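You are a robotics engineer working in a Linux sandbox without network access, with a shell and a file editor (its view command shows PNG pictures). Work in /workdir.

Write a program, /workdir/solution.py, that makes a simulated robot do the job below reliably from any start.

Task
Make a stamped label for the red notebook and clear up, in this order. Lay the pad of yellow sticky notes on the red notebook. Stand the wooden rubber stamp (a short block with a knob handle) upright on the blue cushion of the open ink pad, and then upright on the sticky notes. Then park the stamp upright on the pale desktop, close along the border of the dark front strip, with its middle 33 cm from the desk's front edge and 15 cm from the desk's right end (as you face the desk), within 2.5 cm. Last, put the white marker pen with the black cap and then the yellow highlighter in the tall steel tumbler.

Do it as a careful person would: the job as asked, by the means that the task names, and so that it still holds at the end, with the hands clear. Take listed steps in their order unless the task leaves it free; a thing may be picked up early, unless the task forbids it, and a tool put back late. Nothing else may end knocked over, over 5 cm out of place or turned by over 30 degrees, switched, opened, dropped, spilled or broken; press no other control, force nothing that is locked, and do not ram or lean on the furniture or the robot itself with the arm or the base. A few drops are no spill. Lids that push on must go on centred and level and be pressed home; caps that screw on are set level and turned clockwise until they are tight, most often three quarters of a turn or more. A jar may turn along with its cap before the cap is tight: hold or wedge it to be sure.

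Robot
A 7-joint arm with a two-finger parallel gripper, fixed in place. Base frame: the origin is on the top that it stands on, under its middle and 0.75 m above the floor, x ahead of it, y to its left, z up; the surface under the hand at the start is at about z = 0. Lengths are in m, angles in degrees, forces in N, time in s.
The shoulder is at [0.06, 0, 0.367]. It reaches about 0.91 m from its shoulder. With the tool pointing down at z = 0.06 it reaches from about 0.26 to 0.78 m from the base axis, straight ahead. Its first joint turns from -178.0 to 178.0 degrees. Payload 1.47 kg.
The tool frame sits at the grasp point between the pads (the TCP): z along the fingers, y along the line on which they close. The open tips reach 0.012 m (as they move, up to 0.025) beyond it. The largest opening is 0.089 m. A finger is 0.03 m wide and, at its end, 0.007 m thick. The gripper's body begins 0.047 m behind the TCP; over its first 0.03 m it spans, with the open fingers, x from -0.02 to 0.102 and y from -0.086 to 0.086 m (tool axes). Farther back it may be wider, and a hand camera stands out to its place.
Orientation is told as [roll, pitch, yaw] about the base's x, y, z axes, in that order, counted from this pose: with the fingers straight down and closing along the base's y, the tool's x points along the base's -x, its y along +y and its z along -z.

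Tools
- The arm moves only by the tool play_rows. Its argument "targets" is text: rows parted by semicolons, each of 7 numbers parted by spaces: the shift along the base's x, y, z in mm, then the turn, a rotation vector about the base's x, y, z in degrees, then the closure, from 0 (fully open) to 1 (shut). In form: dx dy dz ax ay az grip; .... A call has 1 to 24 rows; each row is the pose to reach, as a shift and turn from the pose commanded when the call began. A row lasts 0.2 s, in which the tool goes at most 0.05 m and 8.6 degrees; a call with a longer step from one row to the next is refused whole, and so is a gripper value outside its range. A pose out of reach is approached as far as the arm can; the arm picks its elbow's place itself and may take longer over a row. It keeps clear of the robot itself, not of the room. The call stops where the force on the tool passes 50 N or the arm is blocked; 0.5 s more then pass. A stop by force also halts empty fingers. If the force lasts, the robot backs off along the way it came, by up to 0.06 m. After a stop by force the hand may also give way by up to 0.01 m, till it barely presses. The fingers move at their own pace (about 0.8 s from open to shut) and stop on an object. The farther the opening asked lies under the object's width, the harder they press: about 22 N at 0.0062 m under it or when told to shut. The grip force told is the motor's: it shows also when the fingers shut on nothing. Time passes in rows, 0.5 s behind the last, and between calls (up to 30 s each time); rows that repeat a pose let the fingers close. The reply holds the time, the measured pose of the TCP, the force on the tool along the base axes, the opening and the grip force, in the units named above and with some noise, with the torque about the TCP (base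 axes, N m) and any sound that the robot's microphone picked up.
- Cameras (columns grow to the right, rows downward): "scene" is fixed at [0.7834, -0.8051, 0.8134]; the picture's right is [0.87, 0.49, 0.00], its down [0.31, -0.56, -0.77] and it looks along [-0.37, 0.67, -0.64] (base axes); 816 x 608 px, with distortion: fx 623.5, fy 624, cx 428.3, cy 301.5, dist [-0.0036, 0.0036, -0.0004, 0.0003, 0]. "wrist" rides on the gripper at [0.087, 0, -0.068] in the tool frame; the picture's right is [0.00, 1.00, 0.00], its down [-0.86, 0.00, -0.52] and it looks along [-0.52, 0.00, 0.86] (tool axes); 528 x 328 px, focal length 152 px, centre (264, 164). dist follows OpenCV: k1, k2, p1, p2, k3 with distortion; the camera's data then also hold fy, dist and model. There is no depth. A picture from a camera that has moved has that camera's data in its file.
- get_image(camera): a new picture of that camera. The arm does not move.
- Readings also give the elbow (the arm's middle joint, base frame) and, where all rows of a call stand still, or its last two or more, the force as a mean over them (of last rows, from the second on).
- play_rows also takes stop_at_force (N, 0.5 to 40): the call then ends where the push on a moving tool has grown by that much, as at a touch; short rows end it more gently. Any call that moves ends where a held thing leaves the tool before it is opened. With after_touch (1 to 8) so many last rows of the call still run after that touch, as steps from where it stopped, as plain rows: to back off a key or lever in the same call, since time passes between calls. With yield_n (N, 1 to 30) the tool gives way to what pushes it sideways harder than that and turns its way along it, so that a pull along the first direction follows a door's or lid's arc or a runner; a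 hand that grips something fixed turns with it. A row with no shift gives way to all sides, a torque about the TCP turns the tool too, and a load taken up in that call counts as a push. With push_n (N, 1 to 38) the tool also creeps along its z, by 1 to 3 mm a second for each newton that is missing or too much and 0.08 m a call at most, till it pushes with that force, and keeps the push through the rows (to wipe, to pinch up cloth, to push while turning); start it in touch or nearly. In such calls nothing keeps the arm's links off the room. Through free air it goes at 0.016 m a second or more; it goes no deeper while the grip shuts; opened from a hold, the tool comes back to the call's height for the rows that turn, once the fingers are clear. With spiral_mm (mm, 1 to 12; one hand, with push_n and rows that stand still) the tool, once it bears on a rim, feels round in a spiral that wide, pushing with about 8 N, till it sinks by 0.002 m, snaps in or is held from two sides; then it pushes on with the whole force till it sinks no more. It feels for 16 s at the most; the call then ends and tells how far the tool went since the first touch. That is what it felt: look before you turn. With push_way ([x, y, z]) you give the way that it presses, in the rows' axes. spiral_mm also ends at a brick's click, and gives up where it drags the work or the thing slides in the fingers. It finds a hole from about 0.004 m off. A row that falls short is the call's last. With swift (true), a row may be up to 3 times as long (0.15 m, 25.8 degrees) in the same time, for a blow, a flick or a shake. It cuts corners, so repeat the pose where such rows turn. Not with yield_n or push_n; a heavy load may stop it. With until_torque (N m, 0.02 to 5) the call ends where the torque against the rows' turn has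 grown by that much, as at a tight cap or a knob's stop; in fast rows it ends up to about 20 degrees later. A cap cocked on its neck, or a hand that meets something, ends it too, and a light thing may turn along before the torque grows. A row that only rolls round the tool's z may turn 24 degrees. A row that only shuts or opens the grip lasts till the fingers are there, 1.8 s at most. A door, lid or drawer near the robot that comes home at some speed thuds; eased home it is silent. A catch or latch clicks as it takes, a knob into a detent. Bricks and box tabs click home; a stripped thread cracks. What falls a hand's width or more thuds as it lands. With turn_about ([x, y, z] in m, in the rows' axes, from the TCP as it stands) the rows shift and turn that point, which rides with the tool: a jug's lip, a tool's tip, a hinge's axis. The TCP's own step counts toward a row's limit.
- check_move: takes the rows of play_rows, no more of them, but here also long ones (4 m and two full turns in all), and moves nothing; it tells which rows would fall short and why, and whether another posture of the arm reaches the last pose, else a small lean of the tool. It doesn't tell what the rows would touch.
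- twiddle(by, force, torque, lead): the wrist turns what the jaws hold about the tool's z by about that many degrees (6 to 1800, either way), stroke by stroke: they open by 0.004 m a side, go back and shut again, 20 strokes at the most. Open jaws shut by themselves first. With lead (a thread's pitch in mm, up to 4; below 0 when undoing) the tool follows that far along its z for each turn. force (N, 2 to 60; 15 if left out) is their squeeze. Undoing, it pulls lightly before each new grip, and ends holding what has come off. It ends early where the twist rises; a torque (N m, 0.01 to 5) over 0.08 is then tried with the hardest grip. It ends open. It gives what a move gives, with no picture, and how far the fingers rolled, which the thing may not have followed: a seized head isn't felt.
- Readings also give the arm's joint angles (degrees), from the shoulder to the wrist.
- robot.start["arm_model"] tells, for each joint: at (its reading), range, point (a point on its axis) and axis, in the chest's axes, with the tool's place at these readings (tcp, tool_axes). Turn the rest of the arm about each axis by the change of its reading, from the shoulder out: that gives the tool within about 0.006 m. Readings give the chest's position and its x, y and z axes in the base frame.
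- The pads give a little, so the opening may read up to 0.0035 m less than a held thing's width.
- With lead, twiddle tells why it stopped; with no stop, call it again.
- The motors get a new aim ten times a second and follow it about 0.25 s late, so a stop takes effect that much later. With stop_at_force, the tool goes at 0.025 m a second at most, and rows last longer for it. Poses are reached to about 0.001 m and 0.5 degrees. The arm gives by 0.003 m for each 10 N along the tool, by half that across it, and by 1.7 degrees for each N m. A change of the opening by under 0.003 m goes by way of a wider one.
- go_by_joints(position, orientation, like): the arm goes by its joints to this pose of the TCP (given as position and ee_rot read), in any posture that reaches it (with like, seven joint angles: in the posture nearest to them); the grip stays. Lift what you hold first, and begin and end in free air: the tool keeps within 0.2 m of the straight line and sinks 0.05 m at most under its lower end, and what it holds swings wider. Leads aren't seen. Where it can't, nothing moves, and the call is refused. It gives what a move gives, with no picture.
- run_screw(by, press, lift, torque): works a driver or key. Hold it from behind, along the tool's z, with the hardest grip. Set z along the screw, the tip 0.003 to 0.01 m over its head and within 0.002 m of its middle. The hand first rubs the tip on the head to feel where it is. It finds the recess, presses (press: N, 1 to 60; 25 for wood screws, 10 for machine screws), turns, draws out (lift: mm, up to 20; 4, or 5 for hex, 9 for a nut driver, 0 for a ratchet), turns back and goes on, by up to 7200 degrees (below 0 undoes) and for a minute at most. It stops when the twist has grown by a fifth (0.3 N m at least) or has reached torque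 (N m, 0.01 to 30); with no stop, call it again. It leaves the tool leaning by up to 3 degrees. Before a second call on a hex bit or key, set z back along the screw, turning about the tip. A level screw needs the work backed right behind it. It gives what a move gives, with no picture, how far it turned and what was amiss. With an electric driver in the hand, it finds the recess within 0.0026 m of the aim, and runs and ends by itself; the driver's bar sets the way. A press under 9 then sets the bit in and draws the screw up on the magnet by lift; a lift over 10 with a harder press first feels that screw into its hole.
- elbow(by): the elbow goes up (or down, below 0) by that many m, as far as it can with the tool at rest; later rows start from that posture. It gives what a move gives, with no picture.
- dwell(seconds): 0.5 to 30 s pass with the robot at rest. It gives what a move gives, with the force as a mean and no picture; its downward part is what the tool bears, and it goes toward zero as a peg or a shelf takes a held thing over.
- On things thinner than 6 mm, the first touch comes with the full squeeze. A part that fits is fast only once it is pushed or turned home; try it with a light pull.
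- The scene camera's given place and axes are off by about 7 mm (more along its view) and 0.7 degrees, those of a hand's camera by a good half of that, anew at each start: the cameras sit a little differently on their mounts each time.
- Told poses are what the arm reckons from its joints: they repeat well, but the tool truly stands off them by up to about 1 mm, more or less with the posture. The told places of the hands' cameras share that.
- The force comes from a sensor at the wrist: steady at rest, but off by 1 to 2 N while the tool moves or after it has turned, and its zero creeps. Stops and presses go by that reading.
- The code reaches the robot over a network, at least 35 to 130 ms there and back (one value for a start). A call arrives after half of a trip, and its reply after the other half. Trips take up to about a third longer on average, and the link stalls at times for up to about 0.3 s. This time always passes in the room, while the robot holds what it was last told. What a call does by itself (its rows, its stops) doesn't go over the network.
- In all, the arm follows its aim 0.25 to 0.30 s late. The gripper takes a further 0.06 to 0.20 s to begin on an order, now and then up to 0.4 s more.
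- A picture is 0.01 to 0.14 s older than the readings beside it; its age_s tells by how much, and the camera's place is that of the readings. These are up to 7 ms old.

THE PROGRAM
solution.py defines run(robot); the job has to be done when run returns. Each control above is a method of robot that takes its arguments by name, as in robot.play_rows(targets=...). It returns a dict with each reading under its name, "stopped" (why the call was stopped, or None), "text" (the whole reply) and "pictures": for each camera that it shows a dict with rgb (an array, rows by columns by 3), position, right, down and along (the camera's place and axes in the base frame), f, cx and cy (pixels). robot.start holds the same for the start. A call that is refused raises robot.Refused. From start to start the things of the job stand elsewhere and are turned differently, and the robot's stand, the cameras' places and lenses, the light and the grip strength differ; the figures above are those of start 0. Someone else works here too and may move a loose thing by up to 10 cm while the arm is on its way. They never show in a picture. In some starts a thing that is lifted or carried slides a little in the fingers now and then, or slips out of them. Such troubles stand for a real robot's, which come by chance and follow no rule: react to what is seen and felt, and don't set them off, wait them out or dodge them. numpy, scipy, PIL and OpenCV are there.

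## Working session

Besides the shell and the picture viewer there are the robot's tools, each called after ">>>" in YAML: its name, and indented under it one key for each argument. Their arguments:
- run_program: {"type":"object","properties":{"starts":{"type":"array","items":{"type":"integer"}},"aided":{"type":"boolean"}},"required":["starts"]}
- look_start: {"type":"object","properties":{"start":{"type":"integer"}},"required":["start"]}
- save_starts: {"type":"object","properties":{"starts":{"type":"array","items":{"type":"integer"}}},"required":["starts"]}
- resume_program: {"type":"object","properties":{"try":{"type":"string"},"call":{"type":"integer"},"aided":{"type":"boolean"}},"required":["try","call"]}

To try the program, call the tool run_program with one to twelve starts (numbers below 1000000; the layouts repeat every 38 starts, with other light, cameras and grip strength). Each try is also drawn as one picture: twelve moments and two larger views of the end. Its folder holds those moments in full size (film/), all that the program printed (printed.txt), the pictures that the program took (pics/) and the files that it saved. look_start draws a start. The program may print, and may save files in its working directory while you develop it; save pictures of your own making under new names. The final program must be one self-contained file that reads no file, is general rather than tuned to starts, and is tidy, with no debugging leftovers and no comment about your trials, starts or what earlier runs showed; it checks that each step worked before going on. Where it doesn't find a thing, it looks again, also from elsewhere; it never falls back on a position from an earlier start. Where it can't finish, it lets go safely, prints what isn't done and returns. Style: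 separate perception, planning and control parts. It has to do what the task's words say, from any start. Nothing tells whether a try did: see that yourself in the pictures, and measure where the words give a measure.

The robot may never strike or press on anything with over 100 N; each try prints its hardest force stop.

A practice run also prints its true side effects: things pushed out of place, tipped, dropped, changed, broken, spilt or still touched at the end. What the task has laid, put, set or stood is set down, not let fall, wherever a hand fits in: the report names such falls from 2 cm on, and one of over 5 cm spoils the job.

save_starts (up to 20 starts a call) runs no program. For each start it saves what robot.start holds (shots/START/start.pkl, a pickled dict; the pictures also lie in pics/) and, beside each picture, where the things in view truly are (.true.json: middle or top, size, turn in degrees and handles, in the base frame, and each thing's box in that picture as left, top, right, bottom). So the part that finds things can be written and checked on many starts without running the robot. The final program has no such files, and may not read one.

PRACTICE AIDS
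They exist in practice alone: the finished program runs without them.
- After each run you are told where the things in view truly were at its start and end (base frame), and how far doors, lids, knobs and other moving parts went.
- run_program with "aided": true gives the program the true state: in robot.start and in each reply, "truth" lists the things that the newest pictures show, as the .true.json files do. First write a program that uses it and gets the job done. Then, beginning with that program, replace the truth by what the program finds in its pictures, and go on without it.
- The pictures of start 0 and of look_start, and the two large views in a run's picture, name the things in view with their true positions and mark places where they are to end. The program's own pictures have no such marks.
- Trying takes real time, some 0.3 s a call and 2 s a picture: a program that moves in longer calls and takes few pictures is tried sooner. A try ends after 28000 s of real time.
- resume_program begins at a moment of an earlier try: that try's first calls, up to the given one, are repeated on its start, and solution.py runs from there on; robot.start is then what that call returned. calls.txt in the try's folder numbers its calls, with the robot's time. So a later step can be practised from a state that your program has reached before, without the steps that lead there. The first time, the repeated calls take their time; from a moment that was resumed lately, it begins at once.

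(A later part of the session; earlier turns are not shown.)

```bash
cd /workdir && cat src/b_percept.py
```

```text
# =============================================================================
# Perception
# =============================================================================

RED, BLUE, YELLOW, WOOD, DARK, LIGHT, EDGE = range(7)
CUE_CHANNEL = np.array([0, 1, 2, 3, 4, 4, 4])
CUE_SIGN = np.array([1, 1, 1, 1, -1, 1, 1], np.float32)
CUE_FLOOR = np.array([0.3, 0.3, 0.3, 0.3, 0.1, 0.1, 0.1], np.float32)
CUE_FULL = np.array([0.45, 0.45, 0.45, 0.45, 0.22, 0.1, 0.15], np.float32)
USUAL_BIAS, HALO_SPREAD = np.array([0.5, 0, 0]), 0.8
FINEST_PIXEL = 0.0005


def cue_maps(rgb):
    """Per pixel: how red, blue, yellow and wood-coloured it is, and how bright (desktop = 1)."""
    logs = np.log(cv2.GaussianBlur(rgb, (0, 0), 0.7) + 0.06)
    r, y = logs[..., 0] - logs[..., 1], logs[..., 1] - logs[..., 2]
    orange = r - 0.45 * y
    colours = [(r - 1.2 * np.maximum(y, 0) - 0.1) / 0.35, (-y - 0.5 * r - 0.18) / 0.35,
               np.min([(y - 0.07) / 0.24, (-orange - 0.05) / 0.12, (r + 0.35) / 0.15], 0),
               np.min([(y - 0.07) / 0.16, (orange + 0.14) / 0.1, (0.27 - orange) / 0.1], 0)]
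    return np.stack([*np.clip(colours, 0, 1), cv2.GaussianBlur(rgb.mean(-1), (0, 0), 0.5)])


def contrast(inner, outer, cues):
    """The step from inside to outside in the direction that a cue expects, and its strength (-1 to 1)."""
    step = np.where(cues == EDGE, np.maximum(outer - inner, 0.6 * (inner - outer)), CUE_SIGN[cues] * (inner - outer))
    return step, np.clip(step / (inner + outer + CUE_FLOOR[cues]) / CUE_FULL[cues], -1, 1)


class Solid:
    """A convex part of a thing, with the cue that tells it from what is around it."""

    def __init__(self, cue, corners):
        self.cue, self.corners = cue, np.asarray(corners, float)
        self.planes = np.unique(ConvexHull(self.corners).equations.round(6), axis=0)

    @np.errstate(divide="ignore", invalid="ignore")
    def entry(self, eye, points, grown):
        """Where sight lines enter it, as a part of the way to their points; inf if they don't."""
        rates = (points - eye) @ self.planes[:, :3].T
        parts = (grown - self.planes[:, 3] - self.planes[:, :3] @ eye) / rates
        enter, leave = np.where(rates < 0, parts, 0).max(1), np.where(rates > 0, parts, np.inf).min(1)
        return np.where(enter < leave, enter, np.inf)

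    def silhouette(self, eye):
        """Starts and ends of the edges that bound it as seen from an eye, clockwise."""
        rays = self.corners - eye
        along = unit(unit(rays).mean(0))
        right = unit(np.cross(along, (0.36, 0.48, 0.8)))
        flat = rays @ np.stack([right, np.cross(along, right)], 1) / (rays @ along)[:, None]
        order = cv2.convexHull(flat.astype(np.float32), returnPoints=False)[:, 0]
        return self.corners[order], self.corners[np.roll(order, -1)]


def slab(cue, xs, ys, zs):
    return Solid(cue, list(itertools.product(xs, ys, zs)))


def turned(cue, profile, lying=False):
    """Solid of revolution from (height, radius) pairs, about z or, lying, about x."""
    corners = np.vstack([radius * heading(deg(np.arange(0, 360, 18))) + height * Z for height, radius in profile])
    return Solid(cue, np.roll(corners, 1, 1) if lying else corners)


PARTS = {
    NOTES: [slab(YELLOW, (-0.038, 0.038), (-0.038, 0.038), (0, 0.010)),
            slab(LIGHT, (-0.038, 0.038), (-0.038, 0.038), (0.0095, 0.010))],
    NOTEBOOK: [slab(RED, (-0.076, 0.076), (-0.106, 0.106), (0.011, 0.013))],
    CUSHION: [slab(BLUE, (-0.049, 0.049), (-0.030, 0.030), (0.013, 0.014)),
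              slab(DARK, (-0.054, 0.054), (-0.036, 0.107), (0, 0.012))],
    STAMP: [turned(WOOD, [(0.046, 0.007), (0.056, 0.0125), (KNOB_HEIGHT, KNOB_RADIUS), (0.073, 0.013), (0.078, 0.009)]),
            turned(WOOD, [(BLOCK_HEIGHT, 0.007), (0.05, 0.007)]),
            slab(WOOD, (-0.030, 0.030), (-0.014, 0.014), (0.004, BLOCK_HEIGHT))],
    MARKER: [turned(DARK, [(0.0195, 0.009), (0.0675, 0.0085)], True),
             turned(LIGHT, [(-0.06, 0.0085), (0.0195, 0.0085)], True),
             turned(DARK, [(-0.0675, 0.0075), (-0.06, 0.008)], True)],
    HIGHLIGHTER: [turned(YELLOW, [(-0.053, 0.0083), (0.055, 0.0085), (0.061, 0.005)], True),
                  turned(LIGHT, [(-0.061, 0.008), (-0.053, 0.0083)], True)],
    TUMBLER: [turned(EDGE, [(0, 0.032), (0.01, 0.0355), (0.16, 0.0365)])],
}
# One side of the stamp's block bears a white label, which may face up when the stamp lies.
LYING_STAMP = PARTS[STAMP][:2] + [Solid(EDGE, PARTS[STAMP][2].corners)]
STAND_PLATE = slab(EDGE, (-0.135, 0.135), (-0.13, 0.225), (0.07, 0.10))


@dataclass
class Outline:
    """Points on a thing's outline in its own frame, with outward normals, tangents and cues."""
    points: np.ndarray
    normals: np.ndarray
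    tangents: np.ndarray
    cues: np.ndarray

    def __getitem__(self, chosen):
        return Outline(self.points[chosen], self.normals[chosen], self.tangents[chosen], self.cues[chosen])


def outline(name, place, eye, count=80):
    """About count points on the outlines of a thing's parts; short sides get more than their share."""
    parts = LYING_STAMP if name == STAMP and place[2, 2] < 0.5 else PARTS[name]
    eye = (eye - place[:3, 3]) @ place[:3, :3]
    edges = [part.silhouette(eye) for part in parts]
    starts, ends = (np.vstack([edge[k] for edge in edges]) for k in (0, 1))
    owners = np.repeat(np.arange(len(edges)), [len(edge[0]) for edge in edges])
    spans = np.cross(unit(ends - eye), unit(starts - eye))
    lengths, normals = np.linalg.norm(spans, axis=1), unit(spans)
    shares = lengths / np.sqrt((normals @ normals.T > 0.8) @ lengths + 1e-9)
    along = np.interp((np.arange(count) + 0.5) / count, np.append(0, np.cumsum(shares)) / shares.sum(),
                      np.arange(len(shares) + 1))
    edge = along.astype(int)
    points = starts[edge] + (0.06 + 0.88 * (along - edge))[:, None] * (ends - starts)[edge]
    cues = np.array([part.cue for part in parts])[owners[edge]]
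    shown = np.ones(count, bool)
    for k, part in enumerate(parts if len(edges) > 1 else ()):
        entry = part.entry(eye, points, -0.0004)
        shown &= (owners[edge] == k) | (entry > np.where((cues == part.cue) & (cues < DARK), 9, 1))
    return Outline(points, normals[edge], unit(ends - starts)[edge], cues)[shown]


class View:
    """A picture with its camera's pose, the tool's pose and the robot's parts that may hide things."""

    def __init__(self, source, picture, pose_filter, tool, spheres):
        self.source, self.filter, self.tool = source, pose_filter, tool
        self.focal = np.array([picture["f"], picture.get("fy", picture["f"])], np.float32)
        self.centre = np.array([picture["cx"], picture["cy"]], np.float32)
        self.rgb = picture["rgb"].astype(np.float32)
        if picture.get("dist") is not None:
            matrix = np.array([[self.focal[0], 0, self.centre[0]], [0, self.focal[1], self.centre[1]], [0, 0, 1]])
            self.rgb = cv2.undistort(self.rgb, matrix, np.array(picture["dist"], float))
        axes = np.column_stack([picture["right"], picture["down"], picture["along"]])
        self.told = pose(picture["position"], Rotation.from_matrix(axes).as_matrix())
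        self.spheres = spheres[np.linalg.norm(spheres[:, :3] - self.eye, axis=1) > spheres[:, 3] + 0.03]
        self.maps = None

    @property
    def camera(self):
        return self.told @ self.filter.poses[self.source]

    @property
    def eye(self):
        return self.camera[:3, 3]

    def blur(self, place):
        """By how many pixels a place may show off, as the camera's pose isn't known exactly."""
        doubt = self.filter.spread(self.source)
        return np.hypot(0.7, 0.5 * self.focal[0] * (doubt[0] / np.linalg.norm(place[:3, 3] - self.eye) + doubt[3]))

    def pixels(self, points):
        """Where points in the camera's frame show."""
        depths = np.maximum(points[..., 2], 1e-4)
        return np.stack([points[..., k] / depths * self.focal[k] + self.centre[k] for k in (0, 1)], -1)

    def frames(self, pixels):
        return ((pixels > 2) & (pixels < np.array(self.rgb.shape[1::-1]) - 3)).all(-1)

    def project(self, points):
        return self.pixels((points - self.eye) @ self.camera[:3, :3])

    def sample(self, pixels, channels):
        """Values at pixels (m, n, 2), each of the n columns from its own channel."""
        height, width = self.maps.shape[1:]
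        columns = np.clip(pixels[..., 0], 0, width - 1).astype(np.float32)
        rows = (np.clip(pixels[..., 1], 0, height - 1) + channels * height).astype(np.float32)
        return cv2.remap(self.maps.reshape(-1, width), columns, rows, cv2.INTER_LINEAR)

    def shows(self, points, others=()):
        """Which points (n, 3) are in the picture and not behind the robot or other things."""
        shown = self.frames(self.project(points))
        rays, centres = points - self.eye, self.spheres[:, :3] - self.eye
        lengths = np.linalg.norm(rays, axis=1)[:, None]
        along = rays @ centres.T / lengths
        nearest = np.clip(along, 0, lengths + 0.003)
        misses = dot(centres, centres) - 2 * nearest * along + nearest ** 2
        shown &= (misses > (self.spheres[:, 3] + 0.002 + 1.5 * nearest / self.focal[0]) ** 2).all(1)
        shown &= STAND_PLATE.entry(self.eye, points, 0.003) > 1
        for name, place in others:
            inverse = np.linalg.inv(place)
            eye, local = apply(inverse, self.eye[None])[0], apply(inverse, points)
            for part in PARTS[name]:
                shown &= part.entry(eye, local, 0.002) > 1 - 0.008 / lengths[:, 0]
        return shown

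    @cached_property
    def _desktop_logs(self):
        """Log colours of the picture; nan where the robot hides the desktop's plane."""
        height, width = self.rgb.shape[:2]
        pixels = np.dstack(np.meshgrid(np.arange(3, width, 6), np.arange(3, height, 6)))
        rays = np.dstack([(pixels - self.centre) / self.focal, np.ones(pixels.shape[:2])]) @ self.camera[:3, :3].T
        points = self.eye + rays * self.eye[2] / np.maximum(-rays[..., 2:], 0.1)
        shown = ndimage.binary_erosion(self.shows(points.reshape(-1, 3)).reshape(pixels.shape[:2]))
        shown = cv2.resize(shown.astype(np.uint8), (width, height), interpolation=cv2.INTER_NEAREST)
        return np.where(shown[..., None], np.log(self.rgb + 6), np.float32(np.nan))

    def colours(self, points):
        """Log colours at points (m, n, 3) on the desktop; nan where they aren't seen."""
        pixels = np.clip(self.project(points), -9, 9999).astype(np.float32)
        return cv2.remap(self._desktop_logs, pixels[..., 0], pixels[..., 1], cv2.INTER_LINEAR, borderValue=(np.nan,) * 3)


def nudged(place, change, pivot):
    """A pose after a small shift and a turn about a pivot, both in the parent's axes."""
    spin = cv2.Rodrigues(np.asarray(change[3:], float))[0]
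    return pose(pivot + change[:3] + spin @ (place[:3, 3] - pivot), spin @ place[:3, :3])


@dataclass
class Sighting:
    """A thing's outline matched to the edges in one picture.

    The edges may be biased in three ways: colours bleed outwards, and the picture is shifted in u and v.
    """
    view: View
    points: np.ndarray
    directions: np.ndarray
    bias_slopes: np.ndarray
    edges: np.ndarray
    weights: np.ndarray
    share: float
    pixel_size: float

    @property
    def quality(self):
        return self.weights.mean()

    @property
    def worth(self):
        """1 for a whole thing seen from close by, less for part of it or from afar."""
        return self.share / max(1.0, 500 * self.pixel_size)

    def misses(self, place, bias=USUAL_BIAS):
        """How far the edges lie outside the outline of a pose, in pixels."""
        return self.edges - self.bias_slopes @ bias - dot(self.view.project(apply(place, self.points)), self.directions)

    def slopes(self, place, hinge):
        """Change of the outline's pixels per shift along a frame's axes and per turn about them."""
        points, camera = apply(place, self.points), self.view.camera
        local = (points - camera[:3, 3]) @ camera[:3, :3]
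        across = self.directions * self.view.focal / local[:, 2:]
        pull = np.column_stack([across, -dot(across, local[:, :2]) / local[:, 2]]) @ camera[:3, :3].T
        return np.hstack([pull @ hinge[:3, :3], np.cross(points - hinge[:3, 3], pull) @ hinge[:3, :3]])


@dataclass
class Match:
    """A thing's pose with the sightings that bear on it."""
    name: str
    place: np.ndarray
    sightings: list

    @property
    def worth(self):
        return sum(sighting.worth for sighting in self.sightings)

    @property
    def quality(self):
        return sum(sighting.worth * sighting.quality for sighting in self.sightings) / max(self.worth, 1e-9)

    @property
    def merit(self):
        """Above 0 if the pictures speak for the pose."""
        return (self.quality - 0.4) * self.worth


def match_edges(view, name, place, bias, reach, others):
    """Looks for an edge within reach (m) of each visible point of a thing's outline."""
    whole = outline(name, place, view.eye)
    line = whole[view.shows(apply(place, whole.points), others)]
    if len(line.points) < 12:
        return None
    pixels, ahead, beside = (view.project(apply(place, line.points + step))
                             for step in (0, 1e-4 * line.tangents, reach * line.normals))
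    tangents = unit(ahead - pixels)
    directions = np.column_stack([tangents[:, 1], -tangents[:, 0]])
    bias_slopes = np.column_stack([line.cues < DARK, directions])
    widths = np.clip(np.abs(dot(beside - pixels, directions)), 1.5, reach / FINEST_PIXEL)
    pixels = pixels + (bias_slopes @ bias)[:, None] * directions
    span = np.ceil(1.5 * widths.max()) + 2
    offsets = np.arange(-span, span + 0.1, 0.5)
    profile = np.mean([view.sample(pixels + offsets[:, None, None] * directions + side * tangents, CUE_CHANNEL[line.cues])
                       for side in (-1, 0, 1)], 0)
    steps, strengths = contrast(profile[:-6], profile[6:], line.cues)
    peaks = (steps[1:-1] >= steps[:-2]) & (steps[1:-1] >= steps[2:])
    offsets = offsets[4:-4]
    merits = peaks * np.clip(strengths[1:-1], 0, 1) * np.exp(-0.5 * (offsets[:, None] / widths) ** 2)
    best, each = (merits * (1 + 0.2 * steps[1:-1] / (np.abs(steps).max(0) + 1e-6))).argmax(0), np.arange(len(pixels))
    before, peak, after = (steps[best + k, each] for k in range(3))
    found = offsets[best] + 0.25 * np.clip((after - before) / (2 * peak - before - after + 1e-6), -1, 1)
    sight, share = place[:3, 3] - view.eye, len(pixels) / len(whole.points)
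    if name in PENS:
        share *= min(1.0, 2 * np.linalg.norm(np.cross(unit(sight), place[:3, 0])))
    return Sighting(view, line.points, directions, bias_slopes, dot(pixels, directions) + found, merits[best, each],
                    share, np.linalg.norm(sight) / view.focal[0])


def fit(views, name, start, hinge, spread, others):
    """Draws a thing's pose to the edges near its outline; it may shift and turn in a hinge frame by a spread."""
    bias_spreads = [np.append(HALO_SPREAD, [view.blur(start)] * 2) for view in views]
    stiffness = np.concatenate([spread, *bias_spreads]) ** -2.0
    change, place = np.zeros(len(stiffness)), start
    biases = change[6:].reshape(-1, 3)
    for reach, rounds in ((0.006, 3), (0.004, 2), (0.003, 2), (0.002, 0)):
        sightings = {k: match_edges(view, name, place, USUAL_BIAS + biases[k], reach, others) for k, view in enumerate(views)}
        sightings = {k: sighting for k, sighting in sightings.items() if sighting}
        if not sightings:
            break
        for _ in range(rounds):
            normal, pull = np.diag(stiffness), -stiffness * change
            for k, sighting in sightings.items():
                misses = sighting.misses(place, USUAL_BIAS + biases[k])
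                slopes = np.hstack([sighting.slopes(place, hinge), np.kron(np.eye(len(views))[k], sighting.bias_slopes)])
                weights = 0.4 * sighting.weights / (max(1.0, 0.7 * reach / sighting.pixel_size) ** 2 + misses ** 2)
                normal, pull = normal + slopes.T * weights @ slopes, pull + slopes.T @ (weights * misses)
            change += np.linalg.solve(normal, pull)
            place = nudged(start, (change[:6].reshape(2, 3) @ hinge[:3, :3].T).ravel(), hinge[:3, 3])
    return Match(name, place, list(sightings.values()))


def sweep(view, name, rests, shifts, count=3):
    """The poses, of some rests each moved by some shifts, whose outlines suit a picture best."""
    body = PARTS[name][0]
    middles = apply(np.array(rests), body.corners.mean(0)[None]).mean(0) + shifts
    around = np.vstack([np.zeros(3), 0.2 * SIZE[name][0] * heading(deg(np.arange(0, 360, 45)))])
    pixels = view.project(middles[:, None] + around)
    useful = view.frames(pixels) & (np.linalg.norm(middles - view.eye, axis=1) < 0.004 * view.focal[0])[:, None]
    if body.cue < DARK:
        useful &= view.sample(pixels, body.cue) > 0.5
    useful = useful.sum(1) > 1
    groups = np.unique(np.round(unit(middles[useful] - view.eye) / 0.5), axis=0, return_inverse=True)[1]
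    found, inverse = [], np.linalg.inv(view.camera)
    for group in np.unique(groups):
        spots = shifts[useful][groups == group]
        moves = (spots @ inverse[:3, :3].T).astype(np.float32)[:, None]
        for rest in rests:
            line = outline(name, shifted(rest, spots.mean(0)), view.eye, 36)
            sides = [apply(inverse @ rest, line.points + side * line.normals).astype(np.float32) for side in (-0.005, 0.005)]
            inner, outer = (view.sample(view.pixels(moves + side), CUE_CHANNEL[line.cues]) for side in sides)
            scores = contrast(inner, outer, line.cues)[1].mean(1)
            found.append((scores.max(), shifted(rest, spots[scores.argmax()])))
    chosen = []
    for score, place in sorted(found, key=lambda pair: -pair[0]):
        if score < 0.2 or len(chosen) == count:
            break
        if all(shift > 0.015 or angle > deg(25) for shift, angle in (pose_gap(place, other) for other in chosen)):
            chosen.append(place)
    return chosen
```

```bash
cd /workdir && cat src/b_world.py
```

```text
STANDING = np.array([0.03, 0.03, 0.0003, 0.003, 0.003, 0.4])
FALLEN = np.array([0.03, 0.03, 0.006, 0.1, 0.1, 0.4])
GRIPPED = np.array([0.002, 0.0005, 0.002, 0.01, 0.03, 0.01])
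SLIDING = np.array([0.004, 0.0005, 0.004, 0.02, 0.3, 0.02])
NUDGED = np.array([0.008, 0.008, 0.001, 0.003, 0.003, 0.15])
RELEASED = np.array([0.002, 0.002, 0.001, 0.003, 0.003, 0.04])


class PoseFilter:
    """Kalman filter over the poses of things and the cameras' offsets from their told poses.

    The errors are small shifts and turns: a free thing's in the base's axes about its origin,
    a camera's in its told frame, and the held thing's, whose pose is kept relative to the tool,
    in the tool's axes about the point where the pads touch it.
    """

    MOUNT_SPREADS = {"wrist": (0.005, 0.008), "scene": (0.009, 0.014)}
    MODEL_ERROR = np.array([0.0006, 0.0006, 0.0006, 0.005, 0.005, 0.008])
    SURPRISE = 30.0

    def __init__(self):
        names = [*self.MOUNT_SPREADS, *SIZE]
        self.slots = {name: slice(6 * k, 6 * k + 6) for k, name in enumerate(names)}
        self.poses = {camera: np.eye(4) for camera in self.MOUNT_SPREADS}
        self.held = self.contact = None
        self.covariance = np.zeros((6 * len(names), 6 * len(names)))
        self.doubt_all()

    def place(self, name, tool):
        return tool @ self.poses[name] if name == self.held else self.poses[name].copy()

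    def hinge(self, name, place, tool):
        return tool @ pose(self.contact) if name == self.held else pose(place[:3, 3])

    def spread(self, name):
        return np.sqrt(np.diag(self.covariance)[self.slots[name]])

    def restart(self, name, start, spread):
        """Forgets what was known of a pose."""
        slot = self.slots[name]
        self.poses[name] = start.copy()
        self.covariance[slot] = self.covariance[:, slot] = 0
        self.covariance[slot, slot] = np.diag(spread ** 2)

    def doubt_all(self):
        """Keeps the poses as first guesses only."""
        for name, matrix in self.poses.items():
            self.restart(name, matrix, STANDING if name in SIZE else np.repeat(self.MOUNT_SPREADS[name], 3))

    def loosen(self, name, spread):
        self.covariance[self.slots[name], self.slots[name]] += np.diag(spread ** 2)

    def update(self, name, sighting):
        """Takes in a sighting, unless it is too far from what is known; tells whether it did."""
        view = sighting.view
        place = self.place(name, view.tool)
        own = sighting.slopes(place, self.hinge(name, place, view.tool))
        slopes = np.zeros((len(own), len(self.covariance)))
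        slopes[:, self.slots[name]] = own
        slopes[:, self.slots[view.source]] = -sighting.slopes(place, view.told)
        misses, free = sighting.misses(place), np.hstack([own, sighting.bias_slopes])
        roots = np.sqrt(sighting.weights + 1e-3)
        regular = free @ np.linalg.lstsq(free * roots[:, None], misses * roots, rcond=1e-5)[0]
        shared = np.column_stack([own * self.MODEL_ERROR, sighting.bias_slopes * (HALO_SPREAD, 0.5, 0.5),
                                  np.full(len(own), 0.5)])
        covariance = (slopes @ self.covariance @ slopes.T + shared @ shared.T
                      + np.diag((1 + (misses - regular) ** 2) / roots ** 2))
        if regular @ np.linalg.solve(covariance, regular) > self.SURPRISE:
            return False
        gain = np.linalg.solve(covariance, slopes @ self.covariance).T
        change = gain @ misses
        self.covariance -= gain @ covariance @ gain.T
        for name, matrix in self.poses.items():
            pivot = self.hinge(name, matrix, np.eye(4))[:3, 3] if name in SIZE else np.zeros(3)
            self.poses[name] = nudged(matrix, change[self.slots[name]], pivot)
        return True


def nearest_twin(name, place, other):
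    """Of the poses in which a symmetric thing looks as at a place, the one most like another."""
    twins = [place @ turn(Z, angle) for angle in deg(np.arange(0, 360, SYMMETRY.get(name, 360)))]
    return min(twins, key=lambda twin: np.linalg.norm(twin - other))


def resting_poses(name):
    """The ways in which a thing may lie on a level top at the origin, in steps of its turn."""
    width = SIZE[name][1]
    rests = [(pose(width / 2 * Z) if name in PENS else pose(), SYMMETRY.get(name, 360))]
    if name == STAMP:
        rests += [(pose((0, KNOB_HEIGHT, KNOB_RADIUS)) @ turn(X, deg(90)), 360),
                  (pose((KNOB_HEIGHT, 0, 0.029)) @ turn(Y, deg(-103)), 360)]
    return [[turn(Z, angle) @ rest for angle in deg(np.arange(0, period, 10))] for rest, period in rests]


class World:
    """What is known of the desk and the things on it."""

    ORDER = (NOTEBOOK, NOTES, CUSHION, HIGHLIGHTER, STAMP, TUMBLER, MARKER)
    LEAST_QUALITY, SURE_QUALITY = 0.45, 0.6

    def __init__(self, arm):
        self.arm, self.filter = arm, PoseFilter()
        self.desk, self.pale = None, {}
        self.stowed, self.handled = set(), set()
        self.taking_tool = self.taken_from = None

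    @property
    def held(self):
        return self.filter.held

    @property
    def in_hand(self):
        return self.filter.poses.get(self.held)

    def places(self):
        """Poses of the things that are known to be on the desk."""
        return {name: place.copy() for name, place in self.filter.poses.items()
                if name in SIZE and name != self.held and name not in self.stowed}

    def view(self, source, picture, joints, tool, opening):
        frames = self.arm.frames(joints)
        spheres = [carried(frame, link) for frame, link in zip(frames, LINK_SPHERES)]
        view = View(source, picture, self.filter, tool, np.vstack(spheres + [carried(tool, hand_spheres(opening))]))
        if source in self.pale:
            view.maps = cue_maps(view.rgb / self.pale[source])
        return view

    def _known(self):
        return [name for name in self.ORDER if name in self.filter.poses and name not in self.stowed]

    def _bases(self, name):
        """The flat things on which a thing may lie."""
        return [base for base in (NOTEBOOK, CUSHION, NOTES) if name in HELD_WIDTH and base != name and base in self.places()]

    def _top(self, base, points):
        """Height of a flat thing's top under some points; 0 beside it."""
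        place = self.filter.poses[base]
        inside = (np.abs(apply(np.linalg.inv(place), points)[..., :2]) < np.divide(SIZE[base][:2], 2)).all(-1)
        return inside * (place[2, 3] + SIZE[base][2])

    def _ground(self, name, points):
        """Height of what a thing would lie on at some points."""
        return np.max([np.zeros(len(points))] + [self._top(base, points) for base in self._bases(name)], 0)

    def beneath(self, name):
        """The flat things on which a thing lies, wholly or in part."""
        places = self.places()
        if name not in places:
            return []
        points = carried(places[name], thing_spheres(name))[:, :3]
        return [base for base in self._bases(name) if (self._top(base, points) > 0).any()]

    def levelled(self, name, place):
        """A pose set level on what lies beneath it."""
        rest = max((way[0] for way in resting_poses(name)), key=lambda rest: np.abs(rest[2, :3]) @ np.abs(place[2, :3]))
        axis, height = 0 if rest[2, 2] > 0.5 else 2, self._ground(name, place[None, :3, 3])[0] + rest[2, 3]
        return level_pose(*place[:2, 3], height, bearing(place[:3, axis]) - bearing(rest[:3, axis])) @ pose(axes=rest[:3, :3])

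    def _looseness(self, name, place):
        """How far a thing found at a place may be from lying or standing level."""
        if name == self.held:
            return SLIDING
        if name not in self.handled:
            return STANDING
        level = np.ptp(self._ground(name, carried(place, thing_spheres(name))[:, :3])) < 0.002
        return STANDING if level else FALLEN

    def _fit(self, views, name, place):
        tool, height_doubt = views[0].tool, max(self.filter.spread(view.source)[2] for view in views)
        spread = np.hypot(self._looseness(name, place), height_doubt * (np.arange(6) == 2))
        others = [(other, self.filter.place(other, tool)) for other in self._known() if other != name]
        return fit(views, name, place, self.filter.hinge(name, place, tool), spread, others)

    def _guesses(self, view, name, around):
        """Poses that may suit a view: in the hand, around a pose, or anywhere on the desk."""
        if name == self.held:
            slides = np.array(list(itertools.product(np.arange(-0.018, 0.019, 0.006), [0], (-0.006, 0, 0.006, 0.012))))
            contact = self.filter.contact
            rests = [view.tool @ nudged(self.in_hand, np.append(np.zeros(3), angle * Y), contact)
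                     for angle in deg(np.arange(-90, 91, 3))]
            return sweep(view, name, rests, np.zeros((1, 3))) + sweep(view, name, rests, slides @ view.tool[:3, :3].T)
        centre, reach = (self.arm.shoulder, 1.0) if around is None else (around[:3, 3], 0.13)
        steps = np.arange(-reach, reach, 0.012 if name == NOTEBOOK else 0.006)
        shifts = np.dstack([*np.meshgrid(steps, steps), np.zeros((len(steps),) * 2)]).reshape(-1, 3)
        shifts = shifts[np.linalg.norm(shifts, axis=1) < reach] + centre * (1, 1, 0)
        local = self.desk.local(shifts)
        shifts = shifts[(self.desk.inset(shifts) > -0.02) & (local[:, 0] > -0.05) & (local[:, 1] < Desk.FREE_DEPTH + 0.1)]
        if name in self.handled:
            shifts[:, 2] = self._ground(name, shifts)
        ways = resting_poses(name)[:None if name in self.handled else 1]
        return [place for rests in ways for place in sweep(view, name, rests, shifts)]

    def _appeal(self, match):
        """A match's merit, less a charge for how far it has the held thing slide between the pads or swing upwards."""
        if match.name != self.held or not match.sightings:
            return match.merit
        in_hand, contact = np.linalg.inv(match.sightings[0].view.tool) @ match.place, self.filter.contact
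        slide = np.linalg.norm(apply(in_hand @ np.linalg.inv(self.in_hand), contact[None]) - contact)
        rise = (self.taking_tool @ in_hand - self.taken_from)[2, 3]
        return match.merit - 6 * slide - 10 * max(rise - 0.005, 0)

    def _search(self, views, name, around=None):
        """The match that suits some views best."""
        matches = [self._fit([view], name, place) for view in views for place in self._guesses(view, name, around)]
        if len(views) > 1:
            matches = [self._fit(views, name, match.place) for match in sorted(matches, key=self._appeal)[-5:]]
        return max(matches, key=self._appeal, default=Match(name, around, []))

    def _confirm(self, matches):
        """Takes in those of some one-view matches that are clear and suit what is known; tells if the best did."""
        clear = sorted((match for match in matches if match.quality > self.LEAST_QUALITY), key=lambda match: -match.worth)
        taken = [self.filter.update(match.name, *match.sightings) for match in clear]
        return bool(taken) and taken[0]

    def _adopt(self, views, name, place):
        """Starts a thing's pose anew."""
        looseness = self._looseness(name, place)
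        start = np.linalg.inv(views[0].tool) @ place if name == self.held else place
        self.filter.restart(name, self.levelled(name, start) if looseness is STANDING else start, looseness)
        self._confirm([self._fit([view], name, place) for view in views])

    def _follow(self, views, name, sought):
        """Updates a thing's pose, looking round it if it isn't just where it was; tells whether it was seen."""
        place = self.filter.place(name, views[0].tool)
        matches = [self._fit([view], name, place) for view in views]
        usual = Match(name, place, [sighting for match in matches for sighting in match.sightings])
        if sought or (usual.quality < self.LEAST_QUALITY and usual.worth > 0.5):
            rival = self._search(views, name, place)
            lead = 0.04 if sought and name != self.held else 0.15
            if (rival.quality > max(self.SURE_QUALITY, usual.quality + lead) and rival.worth > 0.75 * usual.worth
                    and self._appeal(rival) > (0.3 if name == TUMBLER else 0.1 if sought else 0.15)):
                place = nearest_twin(name, rival.place, place)
                if not self._confirm([self._fit([view], name, place) for view in views]):
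                    self._adopt(views, name, place)
                return True
        if self._confirm(matches):
            return True
        if sought and usual.quality > self.SURE_QUALITY and usual.worth > 0.4:
            self.filter.loosen(name, SLIDING if name == self.held else NUDGED)
            return self._confirm(matches)
        return False

    def survey(self, views):
        """Finds the things that aren't known yet, and the cameras' offsets, in views of the whole desk."""
        for source in self.filter.MOUNT_SPREADS:
            self.pale[source] = self.desk.pale([view for view in views if view.source == source])
        for view in views:
            view.maps = cue_maps(view.rgb / self.pale[view.source])
        for name in self.ORDER:
            if name not in self.filter.poses:
                self.locate(views, name)
        for _ in range(2):
            matches = [self._fit([view], name, self.filter.poses[name]) for view in views for name in self._known()]
            self.filter.doubt_all()
            self._confirm(matches)

    def locate(self, views, name):
        """Looks for a thing all over the desk; tells whether it was found."""
        match = self._search(views, name)
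        if match.merit > 0.15:
            self._adopt(views, name, match.place)
        return match.merit > 0.15

    def observe(self, views, sought=()):
        """Takes in views made at one pose of the arm; returns the names of the things seen in them."""
        for name in self._known():
            self.filter.loosen(name, 0.15 * (GRIPPED if name == self.held else RELEASED))
        return {name for name in self._known() if self._follow(views, name, name in sought or name == self.held)}

    def take(self, name, tool):
        """The fingers have closed on a thing, which draws it to their middle."""
        in_hand = np.linalg.inv(tool) @ self.filter.poses[name]
        if name == STAMP:
            knob = apply(in_hand, KNOB_HEIGHT * Z[None])[0]
            in_hand, contact = shifted(in_hand, -knob[1] * Y), knob * (1, 0, 1)
        else:
            contact = (fingertip(HELD_WIDTH[name]) - 0.008) * Z
            axes = in_hand[:3, :1] if name in PENS else in_hand[:3, :2]
            along = axes[:, np.abs(axes[1]).argmin()]
            in_hand = pose(axes=Rotation.align_vectors(along * (1, 0, 1), along)[0].as_matrix()) @ in_hand
            in_hand[1, 3] = 0
        self.filter.held, self.filter.contact = name, contact
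        self.taking_tool, self.taken_from = tool, tool @ in_hand
        self.filter.restart(name, in_hand, GRIPPED)
        self.handled.add(name)

    def release(self, tool):
        """The held thing has been set down level, or it has left the fingers."""
        name, place = self.held, tool @ self.in_hand
        self.filter.held = None
        self.filter.restart(name, self.levelled(name, place), RELEASED)

    def tumbler_inside(self, view):
        """A map of the log colours within the tumbler's rim; nan outside it."""
        steps = np.linspace(-1, 1, 45) * (TUMBLER_BORE - 0.003)
        grid = np.dstack([*np.meshgrid(steps, steps), np.zeros((len(steps),) * 2)])
        pixels = view.project(self.filter.poses[TUMBLER][:3, 3] + SIZE[TUMBLER][2] * Z + grid).astype(np.float32)
        logs = np.log(cv2.remap(cv2.GaussianBlur(view.rgb, (0, 0), 0.8), pixels, None, cv2.INTER_LINEAR) + 15)
        return np.where(np.linalg.norm(grid, axis=-1, keepdims=True) <= steps[-1], logs, np.nan)


def changed_share(before, after):
    """The share of a map of log colours that has changed, apart from exposure and small shifts."""
    after = after - np.nanmedian(after - before)
    low = ndimage.minimum_filter(np.nan_to_num(before, nan=9), (5, 5, 1))
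    high = ndimage.maximum_filter(np.nan_to_num(before, nan=0), (5, 5, 1))
    return (np.maximum(after - high, low - after).max(-1) > 0.15).sum() / np.isfinite(before[..., 0]).sum()
```

```bash
cd /workdir && cat src/b_desk.py src/c_plan.py
```

```text
def strongest_edge(views, frame, span, offsets, turns, tint, focus=0.3):
    """The line on the desktop, near a frame's x axis, across which the log colour grows most by a tint.

    Returns the line's frame and the mean growth towards its y. What is nearer than focus counts most.
    """
    grid = np.dstack([*np.meshgrid(np.linspace(*span, 60), offsets), np.zeros((len(offsets), 60))])
    sums, counts = np.zeros((2, len(turns), len(offsets) - 4))
    for (k, angle), view in itertools.product(enumerate(turns), views):
        points = apply(frame @ turn(Z, angle), grid)
        shades = view.colours(points) @ tint
        steps = np.clip(shades[4:] - shades[:-4], -1, 1)
        weights = np.isfinite(steps) / (focus ** 2 + dot(points - view.eye, points - view.eye)[2:-2]) ** 2
        sums[k] += (weights * np.nan_to_num(steps)).sum(1)
        counts[k] += weights.sum(1)
    scores = ndimage.gaussian_filter1d(sums / (counts + 0.5 * counts.max() + 1e-9), 1.0)
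    k, j = np.unravel_index(scores.argmax(), scores.shape)
    return frame @ turn(Z, turns[k]) @ pose(offsets[j + 2] * Y), sums[k, j] / (counts[k, j] + 1e-9)


class Desk:
    """The desk's edges, in a frame whose x runs along the dark strip's border and whose y points into the pale part."""

    BRIGHTER, GREYER = np.full(3, 1 / 3), np.array([-3.0, 0, 3.0])
    PARKING_FROM_FRONT, PARKING_FROM_END = 0.33, 0.15
    FREE_DEPTH, CLUTTER_HEIGHT = 0.26, 0.05

    def __init__(self, frame):
        self.frame, self.front, self.end = frame, -self.PARKING_FROM_FRONT, np.inf

    @classmethod
    def find(cls, views):
        """The desk with its border placed roughly, or None if the views don't show it."""
        frame, growth = strongest_edge(
            views, pose(), (0.15, 0.85), np.arange(-0.32, 0.32, 0.01), deg(np.arange(-180, 180, 2)), cls.BRIGHTER, 3)
        return cls(frame) if growth > 0.4 else None

    def measure(self, views):
        """Finds the border, the right end and the front edge exactly; tells whether the end was seen."""
        def crosswise(x):
            return self.frame @ level_pose(x, 0, 0, np.pi / 2)

        middle = 0.6
        border = strongest_edge(views, self.frame @ pose(middle * X), (-0.35, 0.3), np.arange(-0.04, 0.04, 0.0015),
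                                deg(np.arange(-3, 3.1, 0.25)), self.BRIGHTER)[0]
        self.frame = border @ pose(-middle * X)
        end = strongest_edge(views, crosswise(0.9), (0.01, 0.45), np.arange(-0.4, 0.4, 0.005), [0], self.BRIGHTER)[0]
        end, end_growth = strongest_edge(views, end, (0.01, 0.3), np.arange(-0.02, 0.02, 0.0015), [0], self.BRIGHTER)
        front, front_growth = strongest_edge(
            views, self.frame, (0.15, 0.85), np.arange(-0.37, -0.28, 0.004), [0], self.GREYER)
        if end_growth > 0.2:
            self.end = self.local(end[:3, 3])[0]
        if front_growth > 0.1:
            self.front = self.local(front[:3, 3])[1]
        return end_growth > 0.2

    def local(self, points):
        return (points - self.frame[:3, 3]) @ self.frame[:3, :3]

    def pale(self, views):
        """The pale top's colour in some views of one camera."""
        band = np.dstack([*np.meshgrid(np.linspace(0.15, 0.85, 60), np.linspace(0.03, 0.2, 12)), np.zeros((12, 60))])
        colours = np.vstack([view.colours(apply(self.frame, band)).reshape(-1, 3) for view in views])
        colours = colours[np.isfinite(colours[:, 0])]
        if len(colours) < 30:
            return np.percentile(views[0].rgb, 80, (0, 1)).astype(np.float32)
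        brightness = colours.mean(1)
        low, high = np.percentile(brightness, (45, 85))
        return np.exp(np.median(colours[(brightness >= low) & (brightness <= high)], 0)) - 6

    def inset(self, points):
        """How far points lie inside the front edge and the right end."""
        local = self.local(points)
        return np.minimum(local[..., 1] - self.front, self.end - local[..., 0])

    def clutter(self):
        """The back of the desk, where other people's things lie, as an obstacle."""
        return [Prism(self.frame @ pose((self.FREE_DEPTH + 0.5) * Y), (2, 0.5), 0, 0, self.CLUTTER_HEIGHT)]

    def parking(self):
        """Where the stamp is to stand: at the given measures, and wholly on the pale top."""
        if np.isinf(self.end):
            raise Trouble("the desk's right end isn't to be seen")
        depth = np.clip(self.front + self.PARKING_FROM_FRONT, SIZE[STAMP][1] / 2 + 0.003, 0.024)
        return self.frame @ pose((self.end - self.PARKING_FROM_END, depth, 0))


# =============================================================================
# Planning
# =============================================================================

@dataclass
class Load:
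    """What rides on the wrist: the hand at some opening and maybe a thing in it."""
    opening: float
    name: str = None
    in_hand: np.ndarray = None

    def held_spheres(self):
        return carried(self.in_hand, thing_spheres(self.name))


@dataclass
class Station:
    """A working pose and the poses close by for coming and leaving, each with its posture."""
    tool: np.ndarray
    joints: np.ndarray
    entry: np.ndarray
    entry_joints: np.ndarray
    exit: np.ndarray
    exit_joints: np.ndarray

    def following(self, before, after, turning):
        """The station after the thing that it was planned for has proved to lie a little elsewhere."""
        spin = turn(Z, turning * wrap(yaw_of(after) - yaw_of(before)))
        motion = pose(after[:3, 3]) @ spin @ pose(-before[:3, 3])
        return replace(self, tool=motion @ self.tool, entry=motion @ self.entry, exit=motion @ self.exit)


def thing_prisms(name, place):
    """The obstacles that a thing makes."""
    length, width, height = SIZE[name]
    top = place[2, 3] + height
    if name == TUMBLER:
        return [Prism(place, (0, 0), width / 2, 0, top, TUMBLER_BORE)]
    if name == CUSHION:
        case = (length / 2 + 0.006, width / 2 + 0.006)
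        return [Prism(place, case, 0, 0, top + 0.002), Prism(place @ pose((0, 0.072, 0)), case, 0, 0, 0.012)]
    if name == NOTEBOOK:
        return [Prism(place, (length / 2 + 0.002, width / 2), 0, 0, top + 0.002)]
    spheres = carried(place, thing_spheres(name))
    frame = turn(Z, yaw_of(place))
    local = spheres[:, :3] @ frame[:3, :3]
    low, high = (local - spheres[:, 3:]).min(0), (local + spheres[:, 3:]).max(0)
    return [Prism(frame @ pose((low + high) / 2), tuple((high - low)[:2] / 2), 0, 0, high[2])]


def least_gap(spheres, prisms):
    gaps = [(prism.distance(spheres[..., :3]) - spheres[..., 3]).min(-1) for prism in prisms]
    return np.min(gaps, 0)


def mutual_gap(a, b):
    squares = (dot(a[..., :3], a[..., :3])[..., :, None] + dot(b[..., :3], b[..., :3])[..., None, :]
               - 2 * a[..., :3] @ np.swapaxes(b[..., :3], -1, -2))
    return (np.sqrt(np.maximum(squares, 0)) - a[..., :, None, 3] - b[..., None, :, 3]).min((-1, -2))


def shortfall(value, wanted):
    """Cost that is 0 from the wanted value on and 1 at zero."""
    return np.clip(1 - value / wanted, 0, None) ** 2


def cheapest(costs, count):
    """Indices of the lowest finite costs."""
    return np.argsort(costs)[:min(count, np.isfinite(costs).sum())]


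class Planner:
    """Rates poses and finds paths among the things that the world model knows.

    Gaps are told in four columns: to the desktop, from the hand to obstacles,
    from the held thing to obstacles, and from the arm to obstacles or itself.
    """

    LEAST_GAPS = np.array([-0.001, 0.002, 0.001, 0.004])
    TRAVEL_GAPS = np.array([0.03, 0.02, 0.02, 0.015])
    SWIVELS = deg([0, -30, 30])
    JOINT_WEIGHTS = np.array([1.0, 1.5, 0.7, 1.0, 0.4, 0.6, 0.25])

    def __init__(self, arm, world):
        self.arm, self.world = arm, world
        self.random = np.random.default_rng(0)

    def obstacles(self, *ignored):
        """What to keep clear of; fingers may come close to what an ignored thing lies on."""
        places, desk = self.world.places(), self.world.desk
        prisms = STAND + (desk.clutter() if desk else [])
        if TUMBLER not in places:
            prisms.append(Prism(pose(), (2, 2), 0, 0, SIZE[TUMBLER][2]))
        bases = {base for name in ignored if name in HELD_WIDTH for base in self.world.beneath(name)}
        for name, place in places.items():
            if name not in ignored:
                prisms += thing_prisms(name, shifted(place, -0.004 * Z) if name in bases else place)
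        return prisms

    def _hand_gaps(self, tools, load, prisms):
        hand = carried(tools, hand_spheres(load.opening))
        floor = (hand[..., 2] - hand[..., 3]).min(-1)
        held_gap = np.ones_like(floor)
        if load.name:
            held = carried(tools, load.held_spheres())
            floor = np.minimum(floor, (held[..., 2] - held[..., 3]).min(-1))
            held_gap = least_gap(held, prisms)
        return np.stack([floor, least_gap(hand, prisms), held_gap], -1)

    def _arm_gap(self, frames, load, prisms):
        links = [carried(frames[..., k, :, :], spheres) for k, spheres in enumerate(LINK_SPHERES)]
        hand = hand_spheres(load.opening)
        hand = hand[hand[:, 3] > 0.01]
        if load.name:
            hand = np.vstack([hand, load.held_spheres()])
        hand = carried(frames[..., 6, :, :], hand)
        moving = np.concatenate(links[1:], -2)
        return np.min([
            least_gap(moving, prisms), (moving[..., 2] - moving[..., 3]).min(-1),
            mutual_gap(np.concatenate(links[:3], -2), np.concatenate(links[4:] + [hand], -2)),
            mutual_gap(np.concatenate(links[3:5], -2), hand) + 0.005], 0)

    def gaps(self, joints, load, prisms):
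        frames = self.arm.frames(joints)
        return np.concatenate([self._hand_gaps(frames[..., 6, :, :], load, prisms),
                               self._arm_gap(frames, load, prisms)[..., None]], -1)

    def rate(self, tools, load, prisms):
        """Best posture and its cost for each tool pose; the cost is inf where there is none."""
        joints, costs = np.full((len(tools), 7), np.nan), np.full(len(tools), np.inf)
        hand = self._hand_gaps(tools, load, prisms)
        free = np.flatnonzero((hand >= self.LEAST_GAPS[:3]).all(1))
        if not len(free):
            return joints, costs
        options, swivels = self.arm.postures(tools[free], self.SWIVELS)
        valid = ~np.isnan(options[..., 0]) & (np.abs(swivels) < deg(70))
        angles = options[valid]
        gap = self._arm_gap(self.arm.frames(angles), load, prisms)
        cost = np.full(valid.shape, np.inf)
        cost[valid] = np.where(gap < self.LEAST_GAPS[3], np.inf, (
            3 * shortfall(gap, 0.05) + 3 * shortfall(self.arm.leeway(angles), deg(25))
            + 3 * shortfall(self.arm.bend(angles), deg(30)) + swivels[valid] ** 2
            + 2 * np.clip(np.abs(angles[:, 4]) - deg(80), 0, None)))
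        joints[free] = options[np.arange(len(free)), cost.argmin(1)]
        costs[free] = cost.min(1) + 2 * shortfall(hand[free, 1:], 0.02).sum(1)
        return joints, costs

    def _keeps_clear(self, path, load, prisms, margins):
        """Whether a path keeps its margins; near its ends, the ends' own gaps are allowed."""
        gaps = self.gaps(path, load, prisms)
        places = self.arm.tool(path)[:, :3, 3]
        needed = np.broadcast_to(margins, gaps.shape)
        for end in (0, -1):
            away = np.linalg.norm(places - places[end], axis=1)[:, None]
            needed = np.minimum(needed, gaps[end] - 0.002 + 0.08 * away)
        return bool((gaps >= needed).all())

    def line(self, joints, shift, load, prisms):
        """The posture after a straight shift of the tool, or None if that is barred."""
        start, path = self.arm.tool(joints), [joints]
        for part in np.linspace(0, 1, int(np.linalg.norm(shift) / 0.015) + 2)[1:]:
            step = self.arm.nearest(shifted(start, part * shift), path[-1])
            if step is None or np.abs(step - path[-1]).max() > deg(30) or self.arm.leeway(step) < deg(2):
                return None
            path.append(step)
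        clear = ((self.gaps(path[-1], load, prisms) >= self.LEAST_GAPS).all()
                 and self._keeps_clear(np.array(path), load, prisms, self.LEAST_GAPS + 0.001))
        return path[-1] if clear else None

    def way_out(self, joints, shifts, load, prisms):
        """The first of some shifts that leads into the open, else the most open one, with its end posture; or None."""
        best, most_room = None, -np.inf
        for shift in shifts:
            end = self.line(joints, shift, load, prisms)
            room = -np.inf if end is None else self.gaps(end, load, prisms)[1:].min()
            if room > self.TRAVEL_GAPS[1:].min():
                return shift, end
            if room > most_room + 0.003:
                best, most_room = (shift, end), room
        return best

    def _leg_is_free(self, start, end, load, prisms):
        path = np.linspace(start, end, int(np.abs((end - start) * self.JOINT_WEIGHTS).max() / deg(1.2)) + 3)
        if load.name:
            inside = self.world.desk.inset(self.arm.tool(path)[:, :3, 3])
            if inside.min() < min(0.06, inside[0], inside[-1]) - 0.02:
                return False
        return self._keeps_clear(path, load, prisms, self.TRAVEL_GAPS)

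    def _detours(self, start, goal):
        """Postures above both ends and on the way between them."""
        postures = []
        for joints in (start, goal, (start + goal) / 2):
            tool = self.arm.tool(joints)
            out = heading(self.arm.outward(tool[:3, 3]))
            reach = (tool[:3, 3] - self.arm.shoulder) @ out
            for rise, draw in itertools.product((0.05, 0.12, 0.22), (0, 0.5)):
                postures.append(self.arm.nearest(shifted(tool, rise * Z + draw * (0.5 - reach) * out), joints))
            for height in (0.3, 0.45):
                place = (self.arm.shoulder + 0.45 * out) * (1, 1, 0) + height * Z
                ready = self.arm.postures(tool_pose(place, bearing(out))[None], np.zeros(1))[0][0, 0]
                postures.append(np.append(ready[:6], joints[6]))
        return [p for p in postures if p is not None and not np.isnan(p).any()]

    def route(self, start, goal, load, prisms):
        """Postures that lead from start to goal by straight joint moves, or None."""
        if self._leg_is_free(start, goal, load, prisms):
            return [goal]
        nodes, tested = [start, goal], {(0, 1): False}
        extra = self._detours(start, goal)
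        for _ in range(3):
            nodes += [p for p in extra if self.arm.leeway(p) > deg(3)
                      and (self.gaps(p, load, prisms) >= self.TRAVEL_GAPS).all()]
            chain = self._shortest_chain(np.array(nodes), tested, load, prisms)
            if chain:
                return chain
            picks = self.random.integers(len(nodes), size=(40, 2))
            extra = np.array(nodes)[picks].mean(1) + self.random.normal(0, deg(14), (40, 7))
        return None

    def _shortest_chain(self, nodes, tested, load, prisms):
        """Lazy roadmap search from node 0 to node 1: legs are tested only when they are used."""
        lengths = np.linalg.norm((nodes[:, None] - nodes) * self.JOINT_WEIGHTS, axis=-1) + 0.25
        while True:
            for (a, b), free in tested.items():
                if not free:
                    lengths[a, b] = lengths[b, a] = np.inf
            total, before = dijkstra(lengths, indices=0, return_predecessors=True)
            if np.isinf(total[1]):
                return None
            chain = [1]
            while chain[0] != 0:
                chain.insert(0, before[chain[0]])
            for leg in (tuple(sorted(pair)) for pair in zip(chain, chain[1:])):
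                if leg not in tested:
                    tested[leg] = self._leg_is_free(nodes[leg[0]], nodes[leg[1]], load, prisms)
                if not tested[leg]:
                    break
            else:
                return list(nodes[chain[1:]])
```

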